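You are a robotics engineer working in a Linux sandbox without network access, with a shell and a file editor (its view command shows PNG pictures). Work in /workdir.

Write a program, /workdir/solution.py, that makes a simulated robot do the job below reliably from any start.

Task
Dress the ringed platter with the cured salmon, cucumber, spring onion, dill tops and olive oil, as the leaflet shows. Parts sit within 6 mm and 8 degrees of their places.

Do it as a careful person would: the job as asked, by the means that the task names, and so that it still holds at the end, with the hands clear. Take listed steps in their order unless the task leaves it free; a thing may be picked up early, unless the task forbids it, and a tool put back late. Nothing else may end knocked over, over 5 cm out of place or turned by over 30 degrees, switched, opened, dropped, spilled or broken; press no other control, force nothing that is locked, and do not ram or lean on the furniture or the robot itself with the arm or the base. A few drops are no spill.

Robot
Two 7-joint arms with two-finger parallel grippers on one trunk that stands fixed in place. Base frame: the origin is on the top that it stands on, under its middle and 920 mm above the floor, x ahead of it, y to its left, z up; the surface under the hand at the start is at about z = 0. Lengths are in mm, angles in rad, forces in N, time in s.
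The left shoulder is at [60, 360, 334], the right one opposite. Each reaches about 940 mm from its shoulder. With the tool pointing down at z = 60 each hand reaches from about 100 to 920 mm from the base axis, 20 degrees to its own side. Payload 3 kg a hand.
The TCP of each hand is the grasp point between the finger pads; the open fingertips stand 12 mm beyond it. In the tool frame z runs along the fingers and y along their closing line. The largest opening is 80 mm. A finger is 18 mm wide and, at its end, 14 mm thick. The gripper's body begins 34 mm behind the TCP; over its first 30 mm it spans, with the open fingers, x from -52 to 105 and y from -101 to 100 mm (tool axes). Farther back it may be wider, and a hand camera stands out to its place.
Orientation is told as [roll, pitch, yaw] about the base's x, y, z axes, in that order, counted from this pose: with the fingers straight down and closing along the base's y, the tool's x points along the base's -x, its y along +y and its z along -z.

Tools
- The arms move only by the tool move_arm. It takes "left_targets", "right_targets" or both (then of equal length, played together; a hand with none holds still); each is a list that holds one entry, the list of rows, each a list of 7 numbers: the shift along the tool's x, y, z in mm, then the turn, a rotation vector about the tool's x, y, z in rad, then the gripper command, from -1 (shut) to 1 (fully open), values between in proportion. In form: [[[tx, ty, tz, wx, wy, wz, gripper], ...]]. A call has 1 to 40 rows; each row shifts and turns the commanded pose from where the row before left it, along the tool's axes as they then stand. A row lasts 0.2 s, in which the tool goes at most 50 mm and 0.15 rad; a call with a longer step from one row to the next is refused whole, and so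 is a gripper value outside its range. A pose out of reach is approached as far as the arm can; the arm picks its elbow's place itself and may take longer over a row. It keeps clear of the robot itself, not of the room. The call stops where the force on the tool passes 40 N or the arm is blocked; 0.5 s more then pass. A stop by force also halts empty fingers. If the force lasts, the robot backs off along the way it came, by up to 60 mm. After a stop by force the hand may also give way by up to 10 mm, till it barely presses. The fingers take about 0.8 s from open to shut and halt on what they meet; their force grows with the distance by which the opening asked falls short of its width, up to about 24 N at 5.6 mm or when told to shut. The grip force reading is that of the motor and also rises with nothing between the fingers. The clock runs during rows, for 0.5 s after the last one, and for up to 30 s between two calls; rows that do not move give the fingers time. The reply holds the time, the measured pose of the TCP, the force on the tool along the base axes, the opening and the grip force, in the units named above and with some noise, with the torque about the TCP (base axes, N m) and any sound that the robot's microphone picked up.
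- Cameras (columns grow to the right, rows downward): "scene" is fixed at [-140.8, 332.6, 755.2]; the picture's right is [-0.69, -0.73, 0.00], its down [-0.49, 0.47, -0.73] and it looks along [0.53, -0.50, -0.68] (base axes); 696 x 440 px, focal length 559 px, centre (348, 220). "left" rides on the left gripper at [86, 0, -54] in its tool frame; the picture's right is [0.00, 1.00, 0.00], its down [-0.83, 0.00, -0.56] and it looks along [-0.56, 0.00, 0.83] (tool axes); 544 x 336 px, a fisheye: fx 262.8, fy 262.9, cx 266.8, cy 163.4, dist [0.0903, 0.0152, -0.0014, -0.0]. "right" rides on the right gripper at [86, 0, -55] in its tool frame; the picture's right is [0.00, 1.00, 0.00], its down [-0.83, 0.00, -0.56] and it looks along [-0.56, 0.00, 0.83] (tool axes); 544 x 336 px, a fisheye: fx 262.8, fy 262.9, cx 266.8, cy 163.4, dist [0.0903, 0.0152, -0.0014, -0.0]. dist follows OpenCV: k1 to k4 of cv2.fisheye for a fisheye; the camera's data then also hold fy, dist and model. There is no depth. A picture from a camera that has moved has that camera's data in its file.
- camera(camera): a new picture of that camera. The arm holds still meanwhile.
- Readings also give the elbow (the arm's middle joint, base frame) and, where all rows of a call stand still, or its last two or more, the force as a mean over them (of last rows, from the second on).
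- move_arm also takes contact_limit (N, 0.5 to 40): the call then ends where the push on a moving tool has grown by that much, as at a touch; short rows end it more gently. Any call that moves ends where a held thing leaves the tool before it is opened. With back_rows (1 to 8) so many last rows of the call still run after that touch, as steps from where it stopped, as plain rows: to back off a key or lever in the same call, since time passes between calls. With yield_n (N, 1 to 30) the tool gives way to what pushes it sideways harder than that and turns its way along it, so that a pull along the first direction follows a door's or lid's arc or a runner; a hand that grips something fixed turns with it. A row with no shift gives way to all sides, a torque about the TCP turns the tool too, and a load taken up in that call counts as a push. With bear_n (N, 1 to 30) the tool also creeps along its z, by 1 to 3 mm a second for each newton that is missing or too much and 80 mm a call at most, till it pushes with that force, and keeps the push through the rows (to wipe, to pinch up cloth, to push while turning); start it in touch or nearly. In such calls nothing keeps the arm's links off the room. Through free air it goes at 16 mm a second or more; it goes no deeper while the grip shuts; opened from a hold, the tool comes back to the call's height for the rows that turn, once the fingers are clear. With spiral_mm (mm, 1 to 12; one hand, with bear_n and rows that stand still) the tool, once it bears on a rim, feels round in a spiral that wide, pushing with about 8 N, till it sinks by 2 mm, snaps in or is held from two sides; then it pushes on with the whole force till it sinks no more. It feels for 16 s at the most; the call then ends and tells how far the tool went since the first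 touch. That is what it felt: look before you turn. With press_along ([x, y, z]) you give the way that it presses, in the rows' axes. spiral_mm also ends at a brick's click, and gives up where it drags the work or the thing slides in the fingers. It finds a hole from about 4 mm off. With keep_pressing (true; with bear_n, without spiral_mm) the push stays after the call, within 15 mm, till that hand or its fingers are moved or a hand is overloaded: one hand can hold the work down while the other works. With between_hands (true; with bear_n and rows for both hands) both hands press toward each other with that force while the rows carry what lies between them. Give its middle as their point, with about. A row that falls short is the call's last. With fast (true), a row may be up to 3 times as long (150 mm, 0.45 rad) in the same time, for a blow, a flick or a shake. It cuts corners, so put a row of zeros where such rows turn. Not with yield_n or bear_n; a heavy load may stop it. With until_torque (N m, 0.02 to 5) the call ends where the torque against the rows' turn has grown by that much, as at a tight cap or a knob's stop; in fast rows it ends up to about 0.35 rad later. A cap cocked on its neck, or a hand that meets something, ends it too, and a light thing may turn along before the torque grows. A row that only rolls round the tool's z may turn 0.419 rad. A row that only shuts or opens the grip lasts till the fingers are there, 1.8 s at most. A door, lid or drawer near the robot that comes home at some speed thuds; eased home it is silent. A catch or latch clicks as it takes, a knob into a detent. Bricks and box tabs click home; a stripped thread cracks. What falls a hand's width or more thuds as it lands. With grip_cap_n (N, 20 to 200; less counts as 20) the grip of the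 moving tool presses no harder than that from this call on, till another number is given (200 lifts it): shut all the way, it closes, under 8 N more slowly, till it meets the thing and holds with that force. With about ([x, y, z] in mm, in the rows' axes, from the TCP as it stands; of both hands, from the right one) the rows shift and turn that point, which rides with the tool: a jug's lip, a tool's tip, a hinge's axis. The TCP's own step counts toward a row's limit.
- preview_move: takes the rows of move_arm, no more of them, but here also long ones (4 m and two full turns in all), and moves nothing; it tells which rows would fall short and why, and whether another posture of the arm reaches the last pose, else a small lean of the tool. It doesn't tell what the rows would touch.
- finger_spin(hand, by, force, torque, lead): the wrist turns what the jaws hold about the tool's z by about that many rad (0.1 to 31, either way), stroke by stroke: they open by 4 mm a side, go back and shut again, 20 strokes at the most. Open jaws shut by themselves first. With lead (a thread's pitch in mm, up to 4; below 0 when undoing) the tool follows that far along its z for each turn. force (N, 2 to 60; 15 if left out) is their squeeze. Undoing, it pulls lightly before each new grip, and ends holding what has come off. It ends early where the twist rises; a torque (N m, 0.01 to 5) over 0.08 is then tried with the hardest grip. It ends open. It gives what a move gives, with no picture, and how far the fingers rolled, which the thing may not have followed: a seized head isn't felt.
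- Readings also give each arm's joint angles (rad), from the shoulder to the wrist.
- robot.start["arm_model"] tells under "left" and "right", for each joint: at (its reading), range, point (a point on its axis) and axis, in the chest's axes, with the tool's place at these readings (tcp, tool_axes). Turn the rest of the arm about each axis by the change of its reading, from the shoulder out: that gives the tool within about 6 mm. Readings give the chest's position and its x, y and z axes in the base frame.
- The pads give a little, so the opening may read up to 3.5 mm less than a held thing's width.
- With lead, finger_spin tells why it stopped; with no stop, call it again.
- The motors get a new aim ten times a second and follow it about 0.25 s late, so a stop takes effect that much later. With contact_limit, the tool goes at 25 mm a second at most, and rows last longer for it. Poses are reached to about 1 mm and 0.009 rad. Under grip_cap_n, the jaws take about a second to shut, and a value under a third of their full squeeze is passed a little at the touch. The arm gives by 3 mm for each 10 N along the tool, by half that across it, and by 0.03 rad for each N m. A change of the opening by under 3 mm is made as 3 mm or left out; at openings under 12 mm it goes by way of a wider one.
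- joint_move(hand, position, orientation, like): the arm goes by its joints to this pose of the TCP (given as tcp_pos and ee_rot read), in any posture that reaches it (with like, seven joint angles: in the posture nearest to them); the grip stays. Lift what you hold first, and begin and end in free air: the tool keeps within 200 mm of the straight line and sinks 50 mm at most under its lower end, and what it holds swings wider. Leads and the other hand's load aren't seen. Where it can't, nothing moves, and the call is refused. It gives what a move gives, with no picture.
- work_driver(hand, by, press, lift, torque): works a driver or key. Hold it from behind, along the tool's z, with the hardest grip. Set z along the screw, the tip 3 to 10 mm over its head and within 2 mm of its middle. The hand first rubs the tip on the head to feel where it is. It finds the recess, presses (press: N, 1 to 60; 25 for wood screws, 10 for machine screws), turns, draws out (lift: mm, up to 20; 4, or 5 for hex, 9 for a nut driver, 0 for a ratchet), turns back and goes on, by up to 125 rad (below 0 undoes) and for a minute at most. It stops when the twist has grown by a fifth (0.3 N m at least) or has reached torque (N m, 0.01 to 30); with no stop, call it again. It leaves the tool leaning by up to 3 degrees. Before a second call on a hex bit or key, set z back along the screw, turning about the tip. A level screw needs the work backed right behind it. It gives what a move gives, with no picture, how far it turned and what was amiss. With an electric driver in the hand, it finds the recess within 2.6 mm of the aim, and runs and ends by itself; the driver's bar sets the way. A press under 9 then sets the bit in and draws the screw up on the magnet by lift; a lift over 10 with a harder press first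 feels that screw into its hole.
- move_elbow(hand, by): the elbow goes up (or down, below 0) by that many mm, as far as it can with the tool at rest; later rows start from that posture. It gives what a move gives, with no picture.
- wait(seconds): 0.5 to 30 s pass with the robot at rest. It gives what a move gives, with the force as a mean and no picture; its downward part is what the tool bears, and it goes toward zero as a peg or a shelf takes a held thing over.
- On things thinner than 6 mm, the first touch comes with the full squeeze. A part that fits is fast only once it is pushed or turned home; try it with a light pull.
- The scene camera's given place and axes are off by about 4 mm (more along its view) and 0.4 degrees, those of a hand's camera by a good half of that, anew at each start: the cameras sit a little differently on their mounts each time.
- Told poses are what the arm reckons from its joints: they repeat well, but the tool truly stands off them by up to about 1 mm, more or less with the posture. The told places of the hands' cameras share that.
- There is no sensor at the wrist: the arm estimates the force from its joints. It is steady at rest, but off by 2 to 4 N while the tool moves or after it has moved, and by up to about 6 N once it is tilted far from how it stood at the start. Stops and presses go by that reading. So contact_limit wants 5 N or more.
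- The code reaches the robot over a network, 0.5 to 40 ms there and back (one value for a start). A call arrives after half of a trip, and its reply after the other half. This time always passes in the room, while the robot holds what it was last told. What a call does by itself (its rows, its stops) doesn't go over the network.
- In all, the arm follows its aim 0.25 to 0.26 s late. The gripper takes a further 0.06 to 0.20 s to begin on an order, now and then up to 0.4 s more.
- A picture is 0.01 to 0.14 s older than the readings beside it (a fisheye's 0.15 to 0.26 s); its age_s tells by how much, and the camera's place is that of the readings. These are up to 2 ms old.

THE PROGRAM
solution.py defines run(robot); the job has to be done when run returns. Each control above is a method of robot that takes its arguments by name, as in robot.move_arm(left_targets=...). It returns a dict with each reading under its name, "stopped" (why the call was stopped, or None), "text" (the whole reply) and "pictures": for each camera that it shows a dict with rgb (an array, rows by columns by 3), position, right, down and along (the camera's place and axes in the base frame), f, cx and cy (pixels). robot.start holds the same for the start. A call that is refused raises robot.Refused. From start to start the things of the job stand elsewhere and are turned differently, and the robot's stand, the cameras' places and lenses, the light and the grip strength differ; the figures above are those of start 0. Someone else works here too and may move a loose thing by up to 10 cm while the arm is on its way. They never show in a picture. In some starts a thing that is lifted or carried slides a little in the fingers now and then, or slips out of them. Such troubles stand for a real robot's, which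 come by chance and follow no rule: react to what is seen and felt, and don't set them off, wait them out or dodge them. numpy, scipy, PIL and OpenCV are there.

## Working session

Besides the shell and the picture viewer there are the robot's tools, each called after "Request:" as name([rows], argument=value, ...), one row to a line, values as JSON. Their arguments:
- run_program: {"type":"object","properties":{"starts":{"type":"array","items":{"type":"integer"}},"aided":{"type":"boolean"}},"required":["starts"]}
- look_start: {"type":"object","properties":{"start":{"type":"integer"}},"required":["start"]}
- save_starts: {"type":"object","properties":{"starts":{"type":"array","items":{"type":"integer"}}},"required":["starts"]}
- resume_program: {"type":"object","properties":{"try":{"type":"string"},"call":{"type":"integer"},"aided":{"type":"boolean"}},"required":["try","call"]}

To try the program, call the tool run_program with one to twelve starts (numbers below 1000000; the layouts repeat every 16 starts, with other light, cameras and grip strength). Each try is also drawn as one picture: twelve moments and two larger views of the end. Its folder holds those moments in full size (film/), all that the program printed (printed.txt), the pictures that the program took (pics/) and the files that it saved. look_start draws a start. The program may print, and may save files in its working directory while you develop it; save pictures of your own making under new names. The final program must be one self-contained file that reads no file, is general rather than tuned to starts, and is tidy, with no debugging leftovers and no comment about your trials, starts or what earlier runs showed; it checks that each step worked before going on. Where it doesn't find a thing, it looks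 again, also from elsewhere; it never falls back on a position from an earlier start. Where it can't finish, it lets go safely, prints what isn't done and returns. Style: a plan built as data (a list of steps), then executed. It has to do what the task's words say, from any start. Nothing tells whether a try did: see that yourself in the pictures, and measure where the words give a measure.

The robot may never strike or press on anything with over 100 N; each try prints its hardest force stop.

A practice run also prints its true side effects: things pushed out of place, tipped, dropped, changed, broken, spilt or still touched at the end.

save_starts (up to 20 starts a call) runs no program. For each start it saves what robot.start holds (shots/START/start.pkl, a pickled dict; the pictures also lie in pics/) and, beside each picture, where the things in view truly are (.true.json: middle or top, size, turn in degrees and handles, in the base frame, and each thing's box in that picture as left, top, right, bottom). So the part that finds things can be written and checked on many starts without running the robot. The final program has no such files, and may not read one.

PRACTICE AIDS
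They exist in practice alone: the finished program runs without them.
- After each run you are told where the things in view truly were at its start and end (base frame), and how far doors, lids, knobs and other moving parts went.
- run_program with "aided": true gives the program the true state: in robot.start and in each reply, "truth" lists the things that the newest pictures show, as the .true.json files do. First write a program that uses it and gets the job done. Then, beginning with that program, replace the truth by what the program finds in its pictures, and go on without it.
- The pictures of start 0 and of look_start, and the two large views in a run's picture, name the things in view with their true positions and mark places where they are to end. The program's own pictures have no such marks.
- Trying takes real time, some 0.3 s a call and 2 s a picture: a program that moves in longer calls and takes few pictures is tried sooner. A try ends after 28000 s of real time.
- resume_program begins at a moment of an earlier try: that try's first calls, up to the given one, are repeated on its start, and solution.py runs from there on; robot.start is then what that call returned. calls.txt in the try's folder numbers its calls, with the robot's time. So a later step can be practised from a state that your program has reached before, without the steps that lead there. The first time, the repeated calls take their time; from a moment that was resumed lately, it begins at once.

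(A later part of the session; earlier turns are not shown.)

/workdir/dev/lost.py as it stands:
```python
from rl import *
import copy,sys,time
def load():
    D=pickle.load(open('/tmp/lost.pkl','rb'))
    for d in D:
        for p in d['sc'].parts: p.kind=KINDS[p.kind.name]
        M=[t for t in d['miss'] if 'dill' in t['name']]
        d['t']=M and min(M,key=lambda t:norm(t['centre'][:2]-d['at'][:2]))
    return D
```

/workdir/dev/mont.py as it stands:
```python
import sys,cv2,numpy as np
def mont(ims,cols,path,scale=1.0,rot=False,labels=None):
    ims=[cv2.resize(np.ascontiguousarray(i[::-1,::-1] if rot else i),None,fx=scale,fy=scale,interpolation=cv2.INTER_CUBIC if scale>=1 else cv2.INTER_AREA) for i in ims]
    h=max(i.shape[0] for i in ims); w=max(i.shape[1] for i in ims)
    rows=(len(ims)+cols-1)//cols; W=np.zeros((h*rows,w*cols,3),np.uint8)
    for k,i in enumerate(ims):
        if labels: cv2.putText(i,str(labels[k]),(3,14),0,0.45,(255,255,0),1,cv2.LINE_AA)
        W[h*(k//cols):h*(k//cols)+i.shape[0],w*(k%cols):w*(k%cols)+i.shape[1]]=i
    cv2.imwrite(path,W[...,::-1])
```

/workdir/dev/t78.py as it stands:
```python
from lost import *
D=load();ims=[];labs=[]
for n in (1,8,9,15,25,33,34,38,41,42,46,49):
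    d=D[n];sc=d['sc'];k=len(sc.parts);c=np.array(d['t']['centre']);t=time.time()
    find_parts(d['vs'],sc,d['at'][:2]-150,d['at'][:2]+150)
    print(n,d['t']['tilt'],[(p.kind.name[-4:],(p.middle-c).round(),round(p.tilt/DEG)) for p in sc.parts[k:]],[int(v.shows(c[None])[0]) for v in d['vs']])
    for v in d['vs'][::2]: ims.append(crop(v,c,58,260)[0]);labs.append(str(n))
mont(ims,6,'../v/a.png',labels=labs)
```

```bash
cd /workdir/dev; cat src/60_arm.py
```

```text
# ---------------------------------------------------------------- moving an arm

BODY_MARGIN = 33.0    # what the robot keeps between its own links
ARMS_MARGIN = 12.0    # kept between the two arms on top of that
ROOM_MARGIN = 18.0    # kept from the things on the counter while travelling
TRAVEL_FLOOR = 50.0   # nothing travels lower than this
TOUCH_FORCE = 6.0     # the push on a moving tool that counts as a touch
FELT_GRIP = 0.7       # the grip force that tells of something between the fingers
JOINT_WEIGHTS = np.array([1.0, 1.0, 1.0, 1.0, 0.7, 0.7, 0.45])
EASY_POSTURE = np.array([0, -0.3, 0, 2.3, 0, 1.1, 0])


def spill_room(tools, load):
    """By how many more degrees the load may tilt in each tool pose."""
    if load is None or load.kind is not OIL:
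        return np.full(tools.shape[:-2], 180.0)
    return 9 - angle_between(tools[..., :3, :3] @ load.axis, UP) / DEG


class Arm:
    """One arm of the robot: its readings, its moves and the checks before them."""

    def __init__(self, robot, side, scene):
        self.robot, self.side, self.scene = robot, side, scene
        self.other = None
        self.load = None   # the part in the fingers, in the tool frame
        self.opening = 80.0       # the opening that frees that part
        self.error = np.zeros(3)  # how far the tool was last seen to stand off its reading
        self.shunned = []  # tool poses at which a grasp went wrong
        self.claimed = []  # postures that the other arm has to leave free
        start = robot.start
        self.chain = Chain(start["arm_model"][side], np.array(start["chest position"]))
        scene.columns.append(self.chain.shoulder[:2])
        self.read(start)
        self.asked_gap = min(self.gap, 80.0)
        self.lens = Lens(start["pictures"][side])
        self.mount = inverse(self.tool) @ camera_pose(start["pictures"][side])
        self.fixtures = np.vstack([MAST, [*start["pictures"]["scene"]["position"], 25]])
        self.parked = EASY_POSTURE + [0, -0.25, 0, 0, 0, 0.25, 0]
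        self.parked[0] = 0.8 * self.chain.signs[0] * np.sign(self.chain.shoulder[1])
        self.random = np.random.default_rng(0)

    def read(self, reply):
        turned = Rotation.from_euler("xyz", reply[f"{self.side}_ee_rot"]).as_matrix()
        self.tool = pose(reply[f"{self.side}_tcp_pos"], turned @ DOWNWARD)
        self.q = np.array(reply[f"{self.side}_joint angles"])
        self.gap = reply[f"{self.side}_finger_gap"]
        self.grip_force = reply[f"{self.side}_grip_force"]
        return reply

    # -- checks

    def other_balls(self, *postures, margin=ARMS_MARGIN):
        """The bulk of the rest of the robot, with the other arm in all of the postures."""
        chain = self.other.chain
        return np.vstack([np.c_[chain.balls(q), chain.radii + margin] for q in postures]
                         + [self.fixtures])

    def body_gap(self, q, *other_postures):
        """The least gap between this arm and the rest of the robot, for each posture."""
        chain, rest = self.chain, self.other_balls(*other_postures)
        balls = chain.balls(q)
        moving = chain.owner >= 2
        return np.minimum(chain.own_gap(balls),
                          ball_gap(balls[..., moving, :], chain.radii[moving],
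                                   rest[:, :3], rest[:, 3]))

    def column_gap(self, tools):
        hand = self.chain.hand
        return (self.scene.column_distance(carried(tools, hand[:, :3])) - hand[:, 3]).min(-1)

    def link_gap(self, q):
        """The least gap between the links behind the hand and the things on the counter."""
        links = (self.chain.owner >= 3) & (self.chain.owner <= 7)
        gaps = self.scene.distance(self.chain.balls(q)[..., links, :]) - self.chain.radii[links]
        return gaps.min(-1)

    def hand_gaps(self, tools, opening, but=()):
        """The least gaps of the fingers and of the hand's body, for each tool pose."""
        hand = self.chain.hand
        fingers = self.scene.distance(carried(tools, finger_points(opening)), but)
        body = self.scene.distance(carried(tools, hand[:, :3]), but) - hand[:, 3]
        return fingers.min(-1), body.min(-1)

    def fits_at(self, tool):
        """Whether the wrist and the hand's body are clear in a tool pose near the present one."""
        wrist = (self.chain.owner >= 5) & (self.chain.owner <= 7)
        balls = carried(tool @ inverse(self.tool), self.chain.balls(self.q)[wrist])
        gaps = self.scene.distance(balls) - self.chain.radii[wrist]
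        return min(gaps.min(), self.hand_gaps(tool, self.opening)[1]) > 0

    def travel_room(self, tools, load, but=()):
        """By how much the hand and its load exceed the room that they need to travel."""
        fingers = beads([((0, -46, 0), (0, 46, 0), 13)])
        balls = np.vstack([self.chain.hand, fingers] + ([load.balls()] if load else []))
        points = carried(tools, balls[:, :3])
        room = np.minimum(self.scene.distance(points, but) - ROOM_MARGIN,
                          points[..., 2] - TRAVEL_FLOOR)
        return (room - balls[:, 3]).min(-1)

    def headroom(self):
        """How far the hand can sink before it or its load meets something."""
        drops = np.arange(0.0, 600.0)
        balls = np.vstack([self.chain.hand, self.load.balls()])
        tools = shifted(self.tool, -drops[:, None] * UP)
        gaps = (self.scene.distance(carried(tools, balls[:, :3])) - balls[:, 3]).min(-1)
        return drops[np.argmax(np.minimum(gaps, self.hand_gaps(tools, self.opening)[0]) < 2)]

    def slack(self, q):
        """By how much each posture exceeds all margins for travelling."""
        tools = self.chain.tool_pose(q)
        return np.stack([self.body_gap(q, self.other.q, *self.other.claimed) - BODY_MARGIN,
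                         self.link_gap(q) - ROOM_MARGIN, self.travel_room(tools, self.load),
                         spill_room(tools, self.load)], -1)

    def ranked_postures(self, tools, costs, near):
        """Postures for the tool poses, the handiest first, in batches of (postures, numbers)."""
        for best in batches(np.argsort(costs)[:min(1000, np.isfinite(costs).sum())], 250):
            q, index = self.chain.postures(tools[best])
            way = norm((q - near) * JOINT_WEIGHTS)
            strain = 0.5 * np.abs(q[:, 2]) + 0.25 * np.abs(q[:, 4])
            strain += 3 * np.maximum(0.35 - self.chain.leeway(q), 0)
            for batch in batches(np.argsort(costs[best[index]] + 0.5 * way + strain)[:4000], 40):
                yield q[batch], best[index[batch]]

    # -- travelling by the joints

    def route(self, goal):
        """Postures that lead to the goal by straight joint moves, or None."""
        floor = np.minimum(self.slack(np.array([self.q, goal])).min(0) - 2, -2)

        def passable(a, b):
            q = np.linspace(a, b, 3 + int(norm((b - a) * JOINT_WEIGHTS) / 0.04))
            path = self.chain.tool_pose(q)[:, :3, 3]
            stray = norm(path - np.linspace(path[0], path[-1], len(path))).max()
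            sink = min(path[0, 2], path[-1, 2]) - path[:, 2].min()
            return stray < 150 and sink < 30 and (self.slack(q) > floor).all()

        if passable(self.q, goal):
            return [goal]
        ends = np.array([self.q, goal])
        outward = unit((self.chain.tool_pose(ends)[:, :3, 3] - self.chain.shoulder) * [1, 1, 0])
        nodes = [ends, EASY_POSTURE[None]]
        for shift in (UP * 120, UP * 60 + outward * 120):
            raised = self.chain.follow(ends, shift, 3)[0][:, 1:]
            nodes.append(np.linspace(raised[0], raised[1], 5).reshape(-1, 7))
        nodes = np.vstack(nodes)
        spread = self.random.uniform(0.05, 0.5, (400, 1)) * self.random.normal(size=(400, 7))
        extra = np.vstack([nodes[2:], self.level_postures(ends),
                           nodes[self.random.integers(len(nodes), size=400)] + spread])
        extra = extra[self.chain.leeway(extra) > 0.08]
        nodes = np.vstack([ends] + [q[(self.slack(q) > 0).all(-1)] for q in batches(extra, 30)])
        lengths = norm((nodes[:, None] - nodes) * JOINT_WEIGHTS)
        costs = lengths + 0.15 * lengths ** 2 + 0.3
        costs[0, 1] = costs[1, 0] = np.inf
        checked = set()
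        for _ in range(400):
            total, before = dijkstra(costs, indices=0, return_predecessors=True)
            if np.isinf(total[1]):
                break
            path = [1]
            while path[0] != 0:
                path.insert(0, before[path[0]])
            for a, b in zip(path, path[1:]):
                if (a, b) not in checked and not passable(nodes[a], nodes[b]):
                    costs[a, b] = costs[b, a] = np.inf
                    break
                checked.add((a, b))
            else:
                return list(nodes[path[1:]])
        return None

    def level_postures(self, ends):
        """Postures above the way between two others, with the tool tilted as at its end."""
        between = ends[0] + self.random.uniform(size=(40, 1)) * (ends[1] - ends[0])
        tools, upward = self.chain.tool_pose(between), self.chain.tool_pose(ends[1])[2, :3]
        level = [swing(rotation @ upward, UP) @ rotation for rotation in tools[:, :3, :3]]
        spins = turn(UP, self.random.uniform(-1.45, 1.45, 40) ** 3)
        places = tools[:, :3, 3] + self.random.uniform((0, -40, 10), (90, 40, 80), (40, 3))
        q, index = self.chain.postures(pose(places, spins @ level))
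        return q[np.argsort(norm((q - between[index]) * JOINT_WEIGHTS))[:160:2]]

    def joint_move(self, q, halvings=3):
        """Go to the posture in one move, or in shorter ones where the robot refuses that."""
        tool = self.chain.tool_pose(q)
        angles = Rotation.from_matrix(tool[:3, :3] @ DOWNWARD).as_euler("xyz")
        try:
            reply = self.robot.joint_move(hand=self.side, position=tool[:3, 3].tolist(),
                                          orientation=angles.tolist(), like=q.tolist())
        except self.robot.Refused as refusal:
            if not halvings:
                raise Setback(f"the {self.side} arm refused a move: {refusal}") from None
            self.joint_move((self.q + q) / 2, halvings - 1)
            self.joint_move(q, halvings - 1)
        else:
            stopped = self.read(reply)["stopped"]
            if "left the tool" in str(stopped) and halvings and self.load and self.has_grip():
                self.joint_move(q, halvings - 1)
            elif stopped:
                raise Setback(f"the {self.side} arm {stopped}")

    def travel(self, goal):
        route = self.route(goal)
        if route is None:
            raise Setback(f"no clear way for the {self.side} arm")
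        for q in route:
            self.joint_move(q)

    def travel_to_any(self, tools, costs):
        """Go to the handiest of the tool poses that is clear, and return its number."""
        setback, tries = Setback(f"no clear posture for the {self.side} arm"), 0
        roomy = (self.travel_room(tools, self.load) > 4) & (self.column_gap(tools) > BODY_MARGIN)
        hand, rest = self.chain.hand[::2], self.other_balls(self.other.q, *self.other.claimed)
        for batch in batches(np.flatnonzero(roomy), 200):
            gaps = ball_gap(carried(tools[batch], hand[:, :3]), hand[:, 3], rest[:, :3], rest[:, 3])
            roomy[batch] = gaps > BODY_MARGIN + 6
        for q, index in self.ranked_postures(tools, np.where(roomy, costs, np.inf), self.q):
            clear = np.flatnonzero((self.slack(q) > 4).all(-1))
            if len(clear):
                try:
                    self.travel(q[clear[0]])
                    return index[clear[0]]
                except Setback as reason:
                    setback, tries = reason, tries + 1
                    if tries == 3:
                        break
        raise setback

    def park(self):
        """Go high up to the arm's own side, unless it is there."""
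        if np.abs(self.q - self.parked).max() > 0.2:
            self.travel(self.parked)

    def take_the_floor(self):
        """Get the other arm out of the way."""
        try:
            self.other.park()
        except Setback:
            self.park()
            self.other.park()

    # -- straight moves and the grip

    def rows(self, target):
        """Rows for a straight move from where the tool is."""
        change = inverse(self.tool) @ target
        spin = rotation_vector(change[:3, :3])
        count = int(np.clip(np.ceil(max(norm(change[:3, 3]) / 5, norm(spin) / 0.05)), 1, 40))
        return [[*(rotation_matrix(-spin * k / count) @ change[:3, 3] / count).tolist(),
                 *(spin / count).tolist(), self.asked_gap / 40 - 1] for k in range(count)]

    def play(self, rows, **options):
        return self.read(self.robot.move_arm(**{f"{self.side}_targets": [rows]}, **options))

    def move(self, target):
        """Go straight to the target, unless a touch stops the tool twice at the same place.

        Returns by how much the tool stays short of it.
        """
        short = np.inf
        for _ in range(5):
            stopped = self.play(self.rows(target), contact_limit=TOUCH_FORCE)["stopped"]
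            before, short = short, norm((target - self.tool)[:3, 3])
            if short < (1.5 if stopped else 0.4) or short > before - 1.5:
                break
        return short

    def rest(self):
        self.read(self.robot.wait(seconds=0.5))

    def set_gap(self, gap):
        self.asked_gap = float(np.clip(gap, 0, 80))
        self.play([[0, 0, 0, 0, 0, 0, self.asked_gap / 40 - 1]])

    def squeeze(self, holds):
        """Close on a part, each time a little further, till the fingers hold it.

        A soft part keeps giving way, so each touch lowers the force that is asked for.
        """
        width, bite, least, step, most = holds.pinch
        gap = width - bite
        for _ in range(40):
            self.set_gap(gap)
            force = self.grip_force
            if least < force < most:
                self.asked_gap = min(gap, self.gap + 0.8)
                return
            self.set_gap(min(holds.opening, gap + 11))
            if force >= most:
                self.rest()
                gap += 0.8
            elif force > FELT_GRIP:
                gap, least = gap - step, 0.85 * least
            else:
                gap -= 1.4 * step
            if gap < width / 2:
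                break
        self.set_gap(holds.opening)
        raise Setback("the fingers found nothing to hold")

    def has_grip(self):
        """Whether the load is felt in the fingers, or at least seen there."""
        if self.grip_force < 1:
            self.rest()
        return (self.grip_force > 0.6
                or not is_gone(self.load.moved(self.tool), [self.look()], self.scene))

    def check_grip(self):
        if not self.has_grip():
            raise Setback("it has slipped out of the fingers")

    def check_unshifted(self):
        """Look whether the load has slewed toward a finger, which the hand's camera sees well."""
        known = self.load.moved(self.tool)
        seen, agreement = fit(known, [self.look()], self.scene, HELD)
        if abs((seen.foot - known.foot) @ self.tool[:3, 1]) > 1.7 or 0 < agreement < 0.3:
            raise Setback("it has shifted in the fingers")

    # -- looking

    def look(self):
        self.rest()
        picture = self.robot.camera(camera=self.side)["pictures"][self.side]
        own = self.chain.owner <= 5
        bodies = np.vstack([np.c_[self.chain.balls(self.q), self.chain.radii][own],
                            self.other_balls(self.other.q, margin=0)])
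        return View(picture, self.lens, self.tool, self.gap, bodies)

    def look_down(self, eye, bearing):
        """A picture straight down from `eye`, its long side about along the bearing."""
        options = [(side + off, lean) for side in (-90, 90) for off in (-30, 0, 30)
                   for lean in (38, 25)]
        rotations = np.array([attitude(bearing + yaw * DEG, lean * DEG) for yaw, lean in options])
        costs = np.array([abs(abs(yaw) - 90) / 20 - lean / 10 for yaw, lean in options])
        self.travel_to_any(pose(eye - rotations @ self.mount[:3, 3], rotations), costs)
        return self.look()

    def look_at(self, target, distance, slant, unlike=(), toward=()):
        self.go_to_see(target, distance, slant, unlike, toward)
        return self.look()

    def go_to_see(self, target, distance, slant, unlike, toward):
        """Aim the camera at the target from about that far, and about `slant` off the vertical.

        It looks from another side than the views in `unlike`, and by preference from
        one of the sides in `toward`.
        """
        options = [(heading(side * DEG), step) for side in range(0, 360, 20) for step in range(7)]
        sides, steps = (np.array(column) for column in zip(*options))
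        slants = np.interp(steps, (0, 4), (slant, max(slant, 58 * DEG)))[:, None]
        lines = np.sin(slants) * sides + np.cos(slants) * UP
        eyes = target + lines * (distance * (1 + 0.12 * steps))[:, None]
        costs = 1.2 * steps
        if len(toward):
            costs += 4 * np.min([angle_between(sides, side) for side in toward], 0) ** 2
        for view in unlike:
            costs += 9 * np.maximum(1.3 * slant - angle_between(lines, view.eye - target), 0)
        sight = np.linspace(target + 60 * lines, eyes, 16, axis=1)
        costs += 20 * (self.scene.column_distance(sight).min(-1) < 25)
        hand = self.other.chain.hand
        for tool in self.other.chain.tool_pose(np.array([self.other.q, *self.other.claimed[1:]])):
            costs += 3 * ramp(ball_gap(sight, 0, carried(tool, hand[:, :3]), hand[:, 3]), 12, 2)
        if self.scene.leaflet is not None:
            costs += 20 * (self.scene.leaflet_distance(sight).min(-1) < 10)
            aimed_at = [part for part in self.scene.parts if norm(part.middle - target) < 20]
            near = target + circle(12, -3, 6)
            costs += [4 * self.scene.hides(near, eye, aimed_at).mean() for eye in eyes]
        turns = [(attitude(yaw * DEG, lean * DEG), abs(lean) / 80)
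                 for yaw in range(0, 360, 20) for lean in range(-48, 49, 16)]
        rotations = np.array([rotation for rotation, _ in turns])
        tools = pose(eyes[:, None] - rotations @ self.mount[:3, 3], rotations)
        spot = self.lens.project(carried(inverse(tools @ self.mount), target[None])[..., 0, :])
        off = norm((spot - self.lens.centre - (0, 5)) / (190, 85))
        costs = costs[:, None] + [cost for _, cost in turns] + off ** 2
        self.travel_to_any(tools[off < 1], costs[off < 1])
```

```bash
cd /workdir/dev; cat src/70_grasp.py; cat x_dev.py
```

```text
# ---------------------------------------------------------------- choosing a grasp

FINGER_MARGIN, HAND_MARGIN = 1.0, 4.0

# A tool pose, the posture at the free point above it, and the way from that pose to that point.
Approach = namedtuple("Approach", "tool posture way cost")
# Tool poses in a part's frame with their costs, how to close on it, and the opening that passes it.
Holds = namedtuple("Holds", "frames costs pinch opening")
# How a hand takes a part, and for which goal.
Grasp = namedtuple("Grasp", "arm approach holds goal cost")


def side_holds(kind, span, pinch, spare, pitches, offsets):
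    """Holds that close across a part's axis, between the two heights of `span`."""
    low, high = span
    pitch, height, offset = (grid.ravel() for grid in np.meshgrid(
        np.array(pitches) * DEG, np.arange(high + 6, low + 4, -2.7), offsets))
    frames = pose(np.c_[offset, 0 * offset, height], attitude(0, pitch))
    x, _, z = np.moveaxis(carried(inverse(frames), UP * np.arange(low, high + 1)[:, None]), -1, 0)
    contact = ((np.abs(x) < 8) & (z > -7.5) & (z < 10)).sum(-1)
    costs = 3 * ramp(contact, 15, 0) + np.abs(offset) / 5
    if kind.slender:
        costs += np.abs(height - (low + high) / 2) / 6
    hand = beads(HAND_CAPSULES)
    room = Part(kind, np.zeros(3), UP).distance(carried(frames, hand[:, :3])) - hand[:, 3]
    keep = (contact >= 6) & (room.min(-1) > 5)
    return Holds(frames[keep], costs[keep], pinch, pinch.width + spare)


def seating_holds(kind):
    """Holds that leave a part's lower end free and in sight."""
    if kind.slender:
        return side_holds(kind, kind.handle, kind.pinch, 14.0, range(-54, 19, 6), range(-4, 5, 2))
    return side_holds(kind, kind.handle, kind.pinch, 10.0, range(-60, 61, 6), range(-8, 9, 4))


def handle_holds(kind):
    return side_holds(kind, kind.handle, kind.pinch, 10.0, range(-90, 91, 6), range(-8, 9, 4))


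def head_holds(part):
    """Holds that close level on the bushy head of a lying part, also askew to its stem."""
    kind = part.kind
    middle = pose(np.mean(kind.handle) * UP - UP)
    options = [(side * part.tilt, skew * DEG, lean * DEG, short) for side in (-1, 1)
               for skew in np.r_[-54:-19:8, 0, 22:55:8] for lean in range(-48, 49, 8)
               for short in (0, 2, 4, 6)]
    frames = [middle @ pose(rotation=attitude(0, pitch) @ DOWNWARD @ attitude(skew, lean))
              @ pose(-short * UP) for pitch, skew, lean, short in options]
    costs = [2 * skew ** 2 + 3 * skew ** 8 + (short / 4) ** 2 for _, skew, _, short in options]
    pinch = kind.pinch._replace(width=kind.pinch.width + 2)
    return Holds(np.array(frames), np.array(costs), pinch, pinch.width + 5)


def stem_holds(span):
    """Holds on the bare stem of a dill top."""
    return side_holds(DILL, span, Pinch(4.0, 0.6, 1.2, 0.2, 12.0), 7.0,
                      np.r_[-114:-41:12, 42:115:12], np.r_[-9.5:-3:1.5, 0, 3.5:10:1.5])


def end_holds(kind):
    """Holds that close on the two ends of a round part."""
    axes = np.array([[0, 1, 0], [0, 0, 1], [1, 0, 0.0]]).T
    shifts = np.array([(-short, aside, kind.height / 2 - 0.5)
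                       for short in range(0, 13, 3) for aside in range(-9, 10, 3)])
    frames = np.concatenate([pose(shifts, axes), pose(shifts, axes @ turn(UP, np.pi))])
    pinch = kind.pinch._replace(width=kind.height + 1)
    return Holds(frames, 2 + norm(frames[:, :2, 3]) / 7, pinch, kind.height + 10.0)


def centred(load):
    """A part in the tool frame, as the closing fingers have pushed it between them."""
    height = np.clip((4 * UP - load.foot) @ load.axis, 0, load.kind.height)
    if abs(load.axis[1]) > 0.9:
        height = load.kind.height / 2
    return replace(load, foot=load.foot - load.at(height) * [0, 1, 0])


def clearance_costs(arm, tools, opening, but):
    """A cost for the narrowness round each tool pose; infinite where the hand does not fit."""
    costs = np.full(len(tools), np.inf)
    lowest = carried(tools, finger_points(opening))[..., 2].min(-1)
    fits = np.flatnonzero(lowest > FINGER_MARGIN)
    fits = fits[arm.column_gap(tools[fits]) > BODY_MARGIN - 3]
    if len(fits):
        fingers, body = arm.hand_gaps(tools[fits], opening, but)
        costs[fits] = np.where((fingers > FINGER_MARGIN) & (body > HAND_MARGIN),
                               1.2 * ramp(fingers, 4, 1) + 0.8 * ramp(body, 16, 4), np.inf)
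    return costs


def find_approach(arm, tools, costs, opening, load_of, but, start=None):
    """The cheapest of the tool poses that the arm can reach in a straight move, or None.

    If the arm is to bring the load along, `start` is the posture that it comes from.
    """
    for q, index in arm.ranked_postures(tools, costs, EASY_POSTURE if start is None else start):
        free = (arm.body_gap(q, arm.other.parked) > BODY_MARGIN) & (arm.link_gap(q) > 8)
        if start is not None:
            room = spill_room(arm.chain.tool_pose(np.linspace(start, q, 5)), load_of(tools[0]))
            free &= room.min(0) > np.minimum(room[0], 0) - 1
        for posture, k in list(zip(q[free], index[free]))[::4]:
            tool, load = tools[k], load_of(tools[k])
            rise = unit(UP - tool[2, 1] * tool[:3, 1])
            overhung = arm.scene.distance(tool[None, :3, 3] + 25 * UP, but)[0] < 5
            for way in [rise] + [-tool[:3, 2]] * int(overhung or arm.column_gap(tool) < 80):
                lengths = np.arange(55, 140, 10)
                room = arm.travel_room(shifted(tool, way * lengths[:, None]), load, but)
                way = way * lengths[np.argmax(room > 0)]
                (track,), (good,) = arm.chain.follow(posture[None], way, 5)
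                passing = shifted(tool, way * np.array([0.1, 0.25, 0.5, 0.75])[:, None])
                if (good and room.max() > 0
                        and arm.body_gap(track, arm.other.parked).min() > BODY_MARGIN
                        and np.isfinite(clearance_costs(arm, passing, opening, but)).all()):
                    strain = 3 * max(0.35 - arm.chain.leeway(track).min(), 0)
                    return Approach(tool, track[-1], way, costs[k] + strain)
    return None


@dataclass
class Seat:
    """A goal: the part stands upright with its foot at a point, so deep in what receives it."""
    foot: np.ndarray
    depth: float
    facing: np.ndarray = None  # where its belly should be
    cost = 0.0

    def tools(self, arm, load, count=36):
        """Tool poses that bring the load there, and the cost of each.

        Those are cheap in which the two hands' cameras can look at it across each other.
        """
        upright = swing(DOWNWARD @ load.axis, UP) @ DOWNWARD
        rotations = turn(UP, np.arange(count) * 2 * np.pi / count) @ upright
        tools = pose(self.foot - rotations @ load.foot, rotations)
        watched_from = unit((arm.other.chain.shoulder - self.foot) * [1, 1, 0])
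        crossing = np.abs(rotations[:, :, 1] @ watched_from)
        in_the_way = ramp(-rotations[:, :, 2] @ watched_from, 0.1, 0.6)
        costs = lean_costs(tools) + 1.5 * ramp(crossing, 0.85, 0.3) + 3 * in_the_way
        if self.facing is not None:
            costs += 8 * ramp(rotations @ load.belly @ self.facing, 0.75, -1)
        return tools, costs


@dataclass
class Stopover:
    """A goal: the part stands or lies on a free spot, from where it is easier to take."""
    spots: np.ndarray
    standing: bool
    cost = 5.0

    def tools(self, arm, load, count=12):
        kind = load.kind
        leans = np.arange(-42, 43, 3) * DEG
        tilts = angle_between(attitude(0, leans) @ load.axis, UP)
        resting = 0 if self.standing else (78 if kind is DILL else 90) * DEG
        fall = np.abs(tilts - resting)
        costs = np.where(fall < 22 * DEG, (fall / (12 * DEG)) ** 2 + (leans / 0.7) ** 2, np.inf)
        best = np.argsort(costs)[:4]
        rotations = attitude(np.arange(count)[:, None] * 2 * np.pi / count, leans[best])
        corners = np.vstack([circle(radius, height, 16)
                             for height, radius in kind.outline + kind.crown])
        corners = carried(pose(rotation=rotations) @ load.frame, corners)
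        under = (rotations @ load.middle) * [1, 1, 0] + (corners[..., 2:].min(-2) - 0.7) * UP
        spots = self.spots[:count // 4]
        tools = pose(spots[:, None, None] - under, rotations)
        behind = carried(tools, load.at(180)[None])[..., 0, :] * [1, 1, 0] + 150 * UP
        room = np.minimum(arm.scene.leaflet_distance(behind), (behind - arm.chain.shoulder)[..., 0])
        costs = costs[best] + 0.3 * np.arange(len(spots))[:, None, None] + 3 * ramp(room, 170, 80)
        return tools.reshape(-1, 4, 4), costs.ravel()


def free_spots(arm, part):
    """Level spots with room all round that are handy for the arm, the best first."""
    scene = arm.scene
    cells = map_points(0)[::3, ::3].reshape(-1, 3)
    cells[:, 2] = scene.support(cells)
    level = np.maximum(-map_lookup(scene.boards, cells), map_lookup(scene.bare, cells) - 10)
    room = [scene.rack_distance(cells), scene.leaflet_distance(cells)]
    room += [norm(cells[:, :2] - middle) - radius + 15 for middle, radius, _ in scene.discs()]
    room += [other.distance(cells + 15 * UP) for other in scene.parts if other is not part]
    room = np.min(room, 0)
    reach = norm((cells - arm.chain.shoulder)[:, :2])
    need = part.kind.height / 2 + 12
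    score = np.minimum(room, 100) + np.minimum(level, need + 15) - np.abs(reach - 430) / 6
    score[(level < need) | (room < need + 12) | (reach < 270)] = -np.inf
    score[(cells[:, 0] < arm.chain.shoulder[0] + 130) | ~scene.in_work_area(cells, 90)] = -np.inf
    spots = []
    while len(spots) < 3 and np.isfinite(score.max()):
        spots.append(cells[score.argmax()])
        score[norm(cells - spots[-1]) < 70] = -np.inf
    return np.reshape(spots, (-1, 3))


def find_delivery(arm, posture, load, opening, goal, but=()):
    """How the arm brings a load from that posture to the goal, or None."""
    tools, costs = goal.tools(arm, load)
    drops = np.repeat([0.5, 2.5, 4.5, 7], len(tools))
    tools = shifted(np.tile(tools, (4, 1, 1)), drops[:, None] * UP)
    costs = np.tile(costs, 4) + drops + clearance_costs(arm, tools, opening, but)
    return find_approach(arm, tools, costs, opening, lambda tool: load, but, posture)


def lean_costs(tools):
    return (angle_between(tools[..., :3, 2], -UP) / (45 * DEG)) ** 2


def find_grasp(arm, part, holds, goal):
    """How the arm takes the part so that it can bring it to the goal, or None."""
    level = unit(np.cross(UP, part.axis + [1e-6, 0, 0]))
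    frame = pose(part.foot, np.c_[np.cross(level, part.axis), level, part.axis])
    spins = np.r_[-60:61:5, 120:241:5] if part.tilt > 60 * DEG else np.arange(0, 360, 15)
    tools = frame @ pose(rotation=turn(UP, spins * DEG)) @ holds.frames[:, None]
    costs = holds.costs[:, None] + lean_costs(tools) + 4 * np.abs(tools[..., 2, 1])
    if part.kind is DILL and part.tilt < 60 * DEG:
        costs += 2 * (tools[..., :3, 1] @ part.belly) ** 2
    costs[angle_between(tools[..., :3, 2], -UP) > 66 * DEG] = np.inf
    for tool in arm.shunned:
        if norm(tool[:3, 3] - part.middle) < part.kind.height:
            costs += 3 * ramp(np.abs(tools[..., :3, :3] - tool[:3, :3]).max((-1, -2)), 0.5, 0.1)

    def load_of(tool):
        return part.moved(inverse(tool))

    totals, opening = np.full(costs.shape, np.inf), holds.opening
    waiting = [k for k in np.argsort(costs.min(1)) if np.isfinite(costs[k].min())]
    for _ in range(8):
        while waiting and costs[waiting[0]].min() < totals.min() + 1:
            k = waiting.pop(0)
            tried = np.isfinite(costs[k])
            taking = clearance_costs(arm, tools[k, tried], opening, [part])
            if np.isfinite(taking).any():
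                ends, end_costs = goal.tools(arm, load_of(tools[k, 0]), 12)
                giving = end_costs + clearance_costs(arm, ends, opening, [part])
                totals[k, tried] = costs[k, tried] + taking + giving.min(initial=np.inf)
        approach = find_approach(arm, tools.reshape(-1, 4, 4), totals.ravel(), opening, load_of,
                                 [part])
        if approach is None:
            totals[:] = np.inf
        elif find_delivery(arm, approach.posture, load_of(approach.tool), opening, goal, [part]):
            return Grasp(arm, approach, holds, goal, approach.cost + goal.cost)
        else:
            axes = inverse(tools[:, 0])[:, :3, :3] @ part.axis
            totals[angle_between(axes, load_of(approach.tool).axis) < 8 * DEG] = np.inf
    return None


def plan_grasp(arms, part, seat):
    """How best to take the part, if at all: straight to its seat, or by way of a free spot."""
    kind, best = part.kind, None
    any_side = handle_holds(kind)
    options = [(seating_holds(kind), None)]
    if kind is DILL:
        options += [(holds, False)
                    for holds in (head_holds(part), stem_holds((16, 38)), stem_holds((0, 20)))]
    elif kind is ONION:
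        options += [(any_side, False), (end_holds(kind), False)]
    else:
        options += [(any_side, True)]
        options += [(any_side, False), (end_holds(kind), False)] * int(part.tilt > 45 * DEG)
    for holds, standing in options:
        for arm in arms:
            if best is None or best.cost > (3 if standing is None else Stopover.cost + 1):
                goal = seat if standing is None else Stopover(free_spots(arm, part), standing)
                grasp = find_grasp(arm, part, holds, goal)
                if grasp and (best is None or grasp.cost + 0.5 < best.cost):
                    best = grasp
        if best and best.goal is not seat or best and standing:
            break
    return best


def plan_regrip(arms, dill):
    """How to hold a planted dill top by its head, across its belly, with room to raise it."""
    holds, grasps = seating_holds(DILL), []
    spins = turn(UP, np.arctan2(dill.belly[1], dill.belly[0]) + np.array([0, np.pi]))
    frames = (pose(rotation=spins) @ holds.frames[:, None]).reshape(-1, 4, 4)
    tools, raised = dill.frame @ frames, pose(dill.foot) @ frames
    for arm in arms:
        costs = np.repeat(holds.costs, 2) + lean_costs(tools)
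        costs += sum(clearance_costs(arm, at, holds.opening, [dill]) for at in (tools, raised))
        if approach := find_approach(arm, tools, costs, holds.opening, lambda tool: None, [dill]):
            grasps.append(Grasp(arm, approach, holds, None, approach.cost))
    if not grasps:
        raise Setback("no hand gets at the dill top")
    return min(grasps, key=lambda grasp: grasp.cost)
# ---- development wrapper
import pickle,time,sys,copy,traceback
np.set_printoptions(precision=1,suppress=True,linewidth=200)
LOG=[];TR=[[]];CLOCK=[0];OUT=open('dev.txt','w')
def say(*a): print(f'{CLOCK[0]:6.0f} v{len(LOG)}',*a,file=OUT,flush=True)
def pp(p): return f'{p.kind.name[-4:]} {p.middle} t{p.tilt/DEG:.0f}' if p else 'None'
def near(p):
    T=[t for t in TR[0] if t['name'][-4:]==p.kind.name[-4:]]
    if not T: return ''
    t=min(T,key=lambda t:norm(p.middle-t['centre']));return f"| err {p.middle-t['centre']} T{t['tilt']}"
def ang(a,b): return round((np.degrees(np.arctan2(a[1],a[0])-np.arctan2(b[1],b[0]))+180)%360-180)
def raw(p): return p and (p.kind.name,p.foot,p.axis,p.step and PLAN.index(p.step))
def hook(cls,name,after=None,before=None):
    f=getattr(cls,name) if cls else globals()[name]
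    def g(*a,**k):
        b=before and before(*a,**k)
        try: r=f(*a,**k)
        except Setback as e: say('  setback in',name,e);raise
        after and after(r,*a,**k);return r
    setattr(cls,name,g) if cls else globals().__setitem__(name,g)
_run=run;_print=print;SEEN=[]
def print(*a,**k):
    if k: return _print(*a,**k)
    say('PRINT',*a);SEEN.append(a)
    if len(SEEN)<4 or 'views' in a: _print(*a)
def run(robot):
    t0=time.time();C=[]
    for n in ('camera','move_arm','joint_move','wait'):
        def w(f=getattr(robot,n),n=n,**k):
            d=f(**k);CLOCK[0]=d.get('time',CLOCK[0])
            if n=='camera': TR[0]=d.get('truth') or []
            if d.get('stopped'): say('  STOP',n,d['stopped'][11:75])
            return d
        setattr(robot,n,w)
    hook(Cook,'__init__',lambda r,s,*a:C.append(s))
    def view(r,s,picture,lens,tool,gap,bodies):
        arm=[a for a in C[0].arms if a.lens is lens][0];sc=C[0].scene
        tag=[f.name for f in traceback.extract_stack() if f.name not in('g','view','look','look_at','<listcomp>')][-3:]
        LOG.append(dict(picture=dict(picture,rgb=cv2.imencode('.png',picture['rgb'])[1]),tool=tool,gap=gap,bodies=bodies.astype(np.float32),tag=tag,side=arm.side,truth=TR[0],time=CLOCK[0],
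            parts=[raw(p) for p in sc.parts],arms={a.side:dict(tool=a.tool,q=a.q,gap=a.gap,load=raw(a.load),opening=a.opening) for a in C[0].arms},step=STEP[0]))
    STEP=[None];hook(View,'__init__',view)
    def st(s,step): STEP[0]=PLAN.index(step);s.is_done(step) or say('==',describe(step))
    hook(Cook,'attempt',before=st)
    hook(Lookout,'sweep',lambda r,s,*a:say('sweep',len(s.scene.parts),[pp(p) for p in s.scene.loose_parts()]))
    hook(Lookout,'inspect',lambda r,s,p:say('inspect',pp(r),r and near(r),'n',len(s.scene.parts)))
    hook(Lookout,'search_round',lambda r,s,p:say('search',p,len(s.scene.parts),pp(s.scene.parts[-1])))
    def desc(g,arms,p,seat):
        t=g.approach.tool;l=p.moved(inverse(t));h=carried(inverse(p.frame),t[None,:3,3])[0]
        say(f"plan {g.arm.side} {type(g.goal).__name__}{getattr(g.goal,'standing','')} cost {g.cost:.1f} lean {angle_between(t[:3,2],-UP)/DEG*np.sign(t[2,0]):.0f} axis {np.degrees(np.arctan2(l.axis[0],-l.axis[2])):.0f} h {h[2]:.0f} off {norm(h[:2]):.0f} w {g.holds.pinch.width}")
    hook(Cook,'choose_grasp',desc)
    hook(Arm,'set_gap',lambda r,s,*a:traceback.extract_stack()[-3].name=='squeeze' and (s.grip_force>.5 or s.asked_gap<33) and say('squeeze ask %.1f gap'%s.asked_gap,s.gap,'F',s.grip_force))
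    hook(Arm,'move',lambda r,s,t,*a,**k:r>.8 and say('move short',(s.tool-t)[:3,3],'F',s.grip_force))
    hook(Arm,'travel');hook(Arm,'travel_to_any');hook(Cook,'take');hook(Cook,'deliver')
    def ft(r,guess,views,scene,doubt,but=()):
        who=traceback.extract_stack()[-3].name
        if who in('grip','measure_seated','measure_load'): say(' fit',who,'moved',r[0].middle-guess.middle,'%.0f deg a%.2f'%(angle_between(r[0].axis,guess.axis)/DEG,r[1]),pp(r[0]),near(r[0]),*([a.error for a in C[0].arms] if who!='grip' else []))
    hook(None,'fit',ft)
    def state(arm,p=None):
        if p is None: robot.camera(camera=arm.other.side);p=arm.load.moved(arm.tool)
        T=[t for t in TR[0] if norm((np.array(t['centre'])-p.middle)[:2])<20];b=unit(p.belly*[1,1,0]);F=np.array([b,np.cross(UP,b)])
        d=[t for t in T if 'dill' in t['name']];s=[t for t in T if 'salmon' in t['name']]
        o=min((C[0].place(q) for q in PLAN[1:]),key=lambda q:norm((q-p.middle)[:2]))
        return ' '.join(f"{t['name'][0]} T{t['tilt']} {F@(t['centre']-o)} z{t['centre'][2]:.0f}" for t in d+s)
    hook(None,'measure_planted',lambda r,p,roll,vs:say('after',state(None,p).replace(' s T',' m%.1f s T'%(p.tilt/DEG if r else -1)) if TR[0] else 'm%.1f'%(p.tilt/DEG if r else -1),'dir',ang(p.axis,bushy_side(p)),'spin',[ang(heading(t['yaw']*DEG),bushy_side(p)) for t in TR[0] if 'dill' in t['name'] and norm(p.middle-t['centre'])<25]))
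    hook(None,'plan_regrip',lambda g,arms,p:desc(g,arms,p,None))
    hook(Cook,'lower',lambda r,s,arm,t:arm.load.kind is DILL and TR[0] and say('lowered',state(arm)))
    def lg(s,arm,way):
        l=arm.load
        if l.kind is DILL:
            if l.moved(arm.tool).tilt<.3 and TR[0]: say('before',state(arm))
            T=[t for t in TR[0] if 'dill' in t['name'] and norm(t['centre']-l.moved(arm.tool).middle)<40];sd=np.degrees(np.arctan2(arm.tool[1,0],arm.tool[0,0]));b=l.moved(arm.tool).belly
            say(f"release {arm.side} side {sd:.0f} gap {arm.gap} stem y {l.at(58)[1]:.1f} belly {(np.degrees(np.arctan2(b[1],b[0]))-sd+180)%360-180:.0f} spin",T and round((T[0]['yaw']-sd+180)%360-180))
    hook(Cook,'let_go',before=lg)
    hook(None,'is_gone',lambda r,p,*a:r and say('GONE',pp(p),traceback.extract_stack()[-3].name))
    EXTRA(locals())
    try: _run(robot)
    except Exception: say(traceback.format_exc());print(traceback.format_exc()[-600:])
    finally:
        sc=dict(vars(C[0].scene));sc['parts']=[raw(p) for p in sc['parts']]
        pickle.dump((LOG[:70],sc,{a.side:(a.lens.correction,a.lens.white) for a in C[0].arms}),open('log.pkl','wb'));[pickle.dump(LOG[i:i+70],open(f'log_{i:03d}.pkl','wb')) for i in range(70,len(LOG),70)];print(len(LOG),'views',round(time.time()-t0),'s');OUT.close()
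def EXTRA(env): pass
```

```bash
cd /workdir/dev; ls /tmp/lost.pkl; cat t79.py; cat rl.py | head -70; time python3 t78.py
```

```text
/tmp/lost.pkl
from lost import *
D=load();ims=[];labs=[]
COLOURS['x']=lambda r,g,b: ramp((g-1.6*r+0.45*b)/(g+3),0.12,0.26)*(b<0.9*g)
for n in (1,8,9,15,25,33,34,42,46,49):
    d=D[n];c=np.array(d['t']['centre']);v=d['vs'][0]
    ims.append(crop(v,c,58,260)[0])
    for v in d['vs'][:2]:
        m=v.mask('x');g=v.mask('green');v.rgb=(np.dstack([m,np.maximum(m,.4*g),m])*255).astype(np.uint8);ims.append(crop(v,c,58,260)[0])
mont(ims,6,'../v/a.png')
"load the log of a dev run"
import pickle,glob,numpy as np,cv2,lib
from lib import *
from data import crop,overlay,compare
from mont import mont
np.set_printoptions(precision=1,suppress=True,linewidth=200)
KINDS={k.name:k for k in (OIL,CUP,CURL,SALMON,ONION,DILL)}
def cooked(r): return r and Part(KINDS[r[0]],r[1],r[2],step=None if r[3] is None else PLAN[r[3]])
def pp(p): return f'{p.kind.name[-4:]} {p.middle} t{p.tilt/DEG:.0f}' if p else 'None'
class Run:
    def __init__(s,name):
        s.dir=sorted(glob.glob(f'/workdir/runs/*{name}' if '_' in str(name) else f'/workdir/runs/*_start{name}'))[-1]
        s.L,s.sc,s.cal=pickle.load(open(s.dir+'/log.pkl','rb'));s.lens={}
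        for f in sorted(glob.glob(s.dir+'/log_*.pkl')): s.L+=pickle.load(open(f,'rb'))
    def view(s,k):
        e=s.L[k];p=dict(e['picture'],rgb=cv2.imdecode(e['picture']['rgb'],1))
        if e['side'] not in s.lens:
            l=s.lens[e['side']]=Lens(p);l.correction,l.white=s.cal[e['side']]
        return View(p,s.lens[e['side']],e['tool'],e['gap'],e['bodies'])
    def scene(s,k=None):
        d=dict(s.sc);d['parts']=[cooked(r) for r in (d['parts'] if k is None else s.L[k]['parts'])]
        return Scene(**{k:v for k,v in d.items() if k in Scene.__dataclass_fields__})
    def where(s,tag): return [k for k,e in enumerate(s.L) if tag in e['tag']]
    def truth(s,k,p):
        T=[t for t in s.L[k]['truth'] if t['name'][-4:]==p.kind.name[-4:] and norm(p.middle-t['centre'])<30]
        return min(T,key=lambda t:norm(p.middle-t['centre'])) if T else None
    def cook(s,k):
        "a Cook on a kinematic stand-in, in the state of view k"
        import sim
        n=int(s.dir.split('start')[-1]);rb=sim.Fake(n);rb.note=print;e=s.L[k]
        Arm.has_grip=lambda s:True;c=Cook(rb,PLAN);cols=c.scene.columns;vars(c.scene).update(vars(s.scene(k)));c.scene.columns=cols
        for a in c.arms:
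            d=e['arms'][a.side];rb.d[a.side+'_finger_gap']=d['gap'];a.read(rb.put(a.side,d['q']));a.load=cooked(d['load']);a.opening=d['opening'];a.asked_gap=min(d['gap'],80)
        return c
1 99 [] [1, 1, 1, 1]
8 104 [(' top', array([-2., -1.,  2.]), 105)] [1, 1, 1, 1]
9 78 [] [1, 1, 1, 1]
15 96 [] [1, 1, 1, 1]
25 96 [] [1, 1, 1, 1]
33 107 [(' top', array([-3., -2.,  2.]), 102)] [1, 1, 1, 1]
34 147 [] [1, 1, 0, 1]
38 77 [] [1, 1, 1, 1]
41 31 [] [1, 1, 0, 0]
42 93 [] [1, 1, 1, 0]
46 116 [] [1, 1, 1, 1]
49 172 [] [1, 0, 1, 1]
real	0m17.195s
user	0m23.253s
sys	0m0.339s
```

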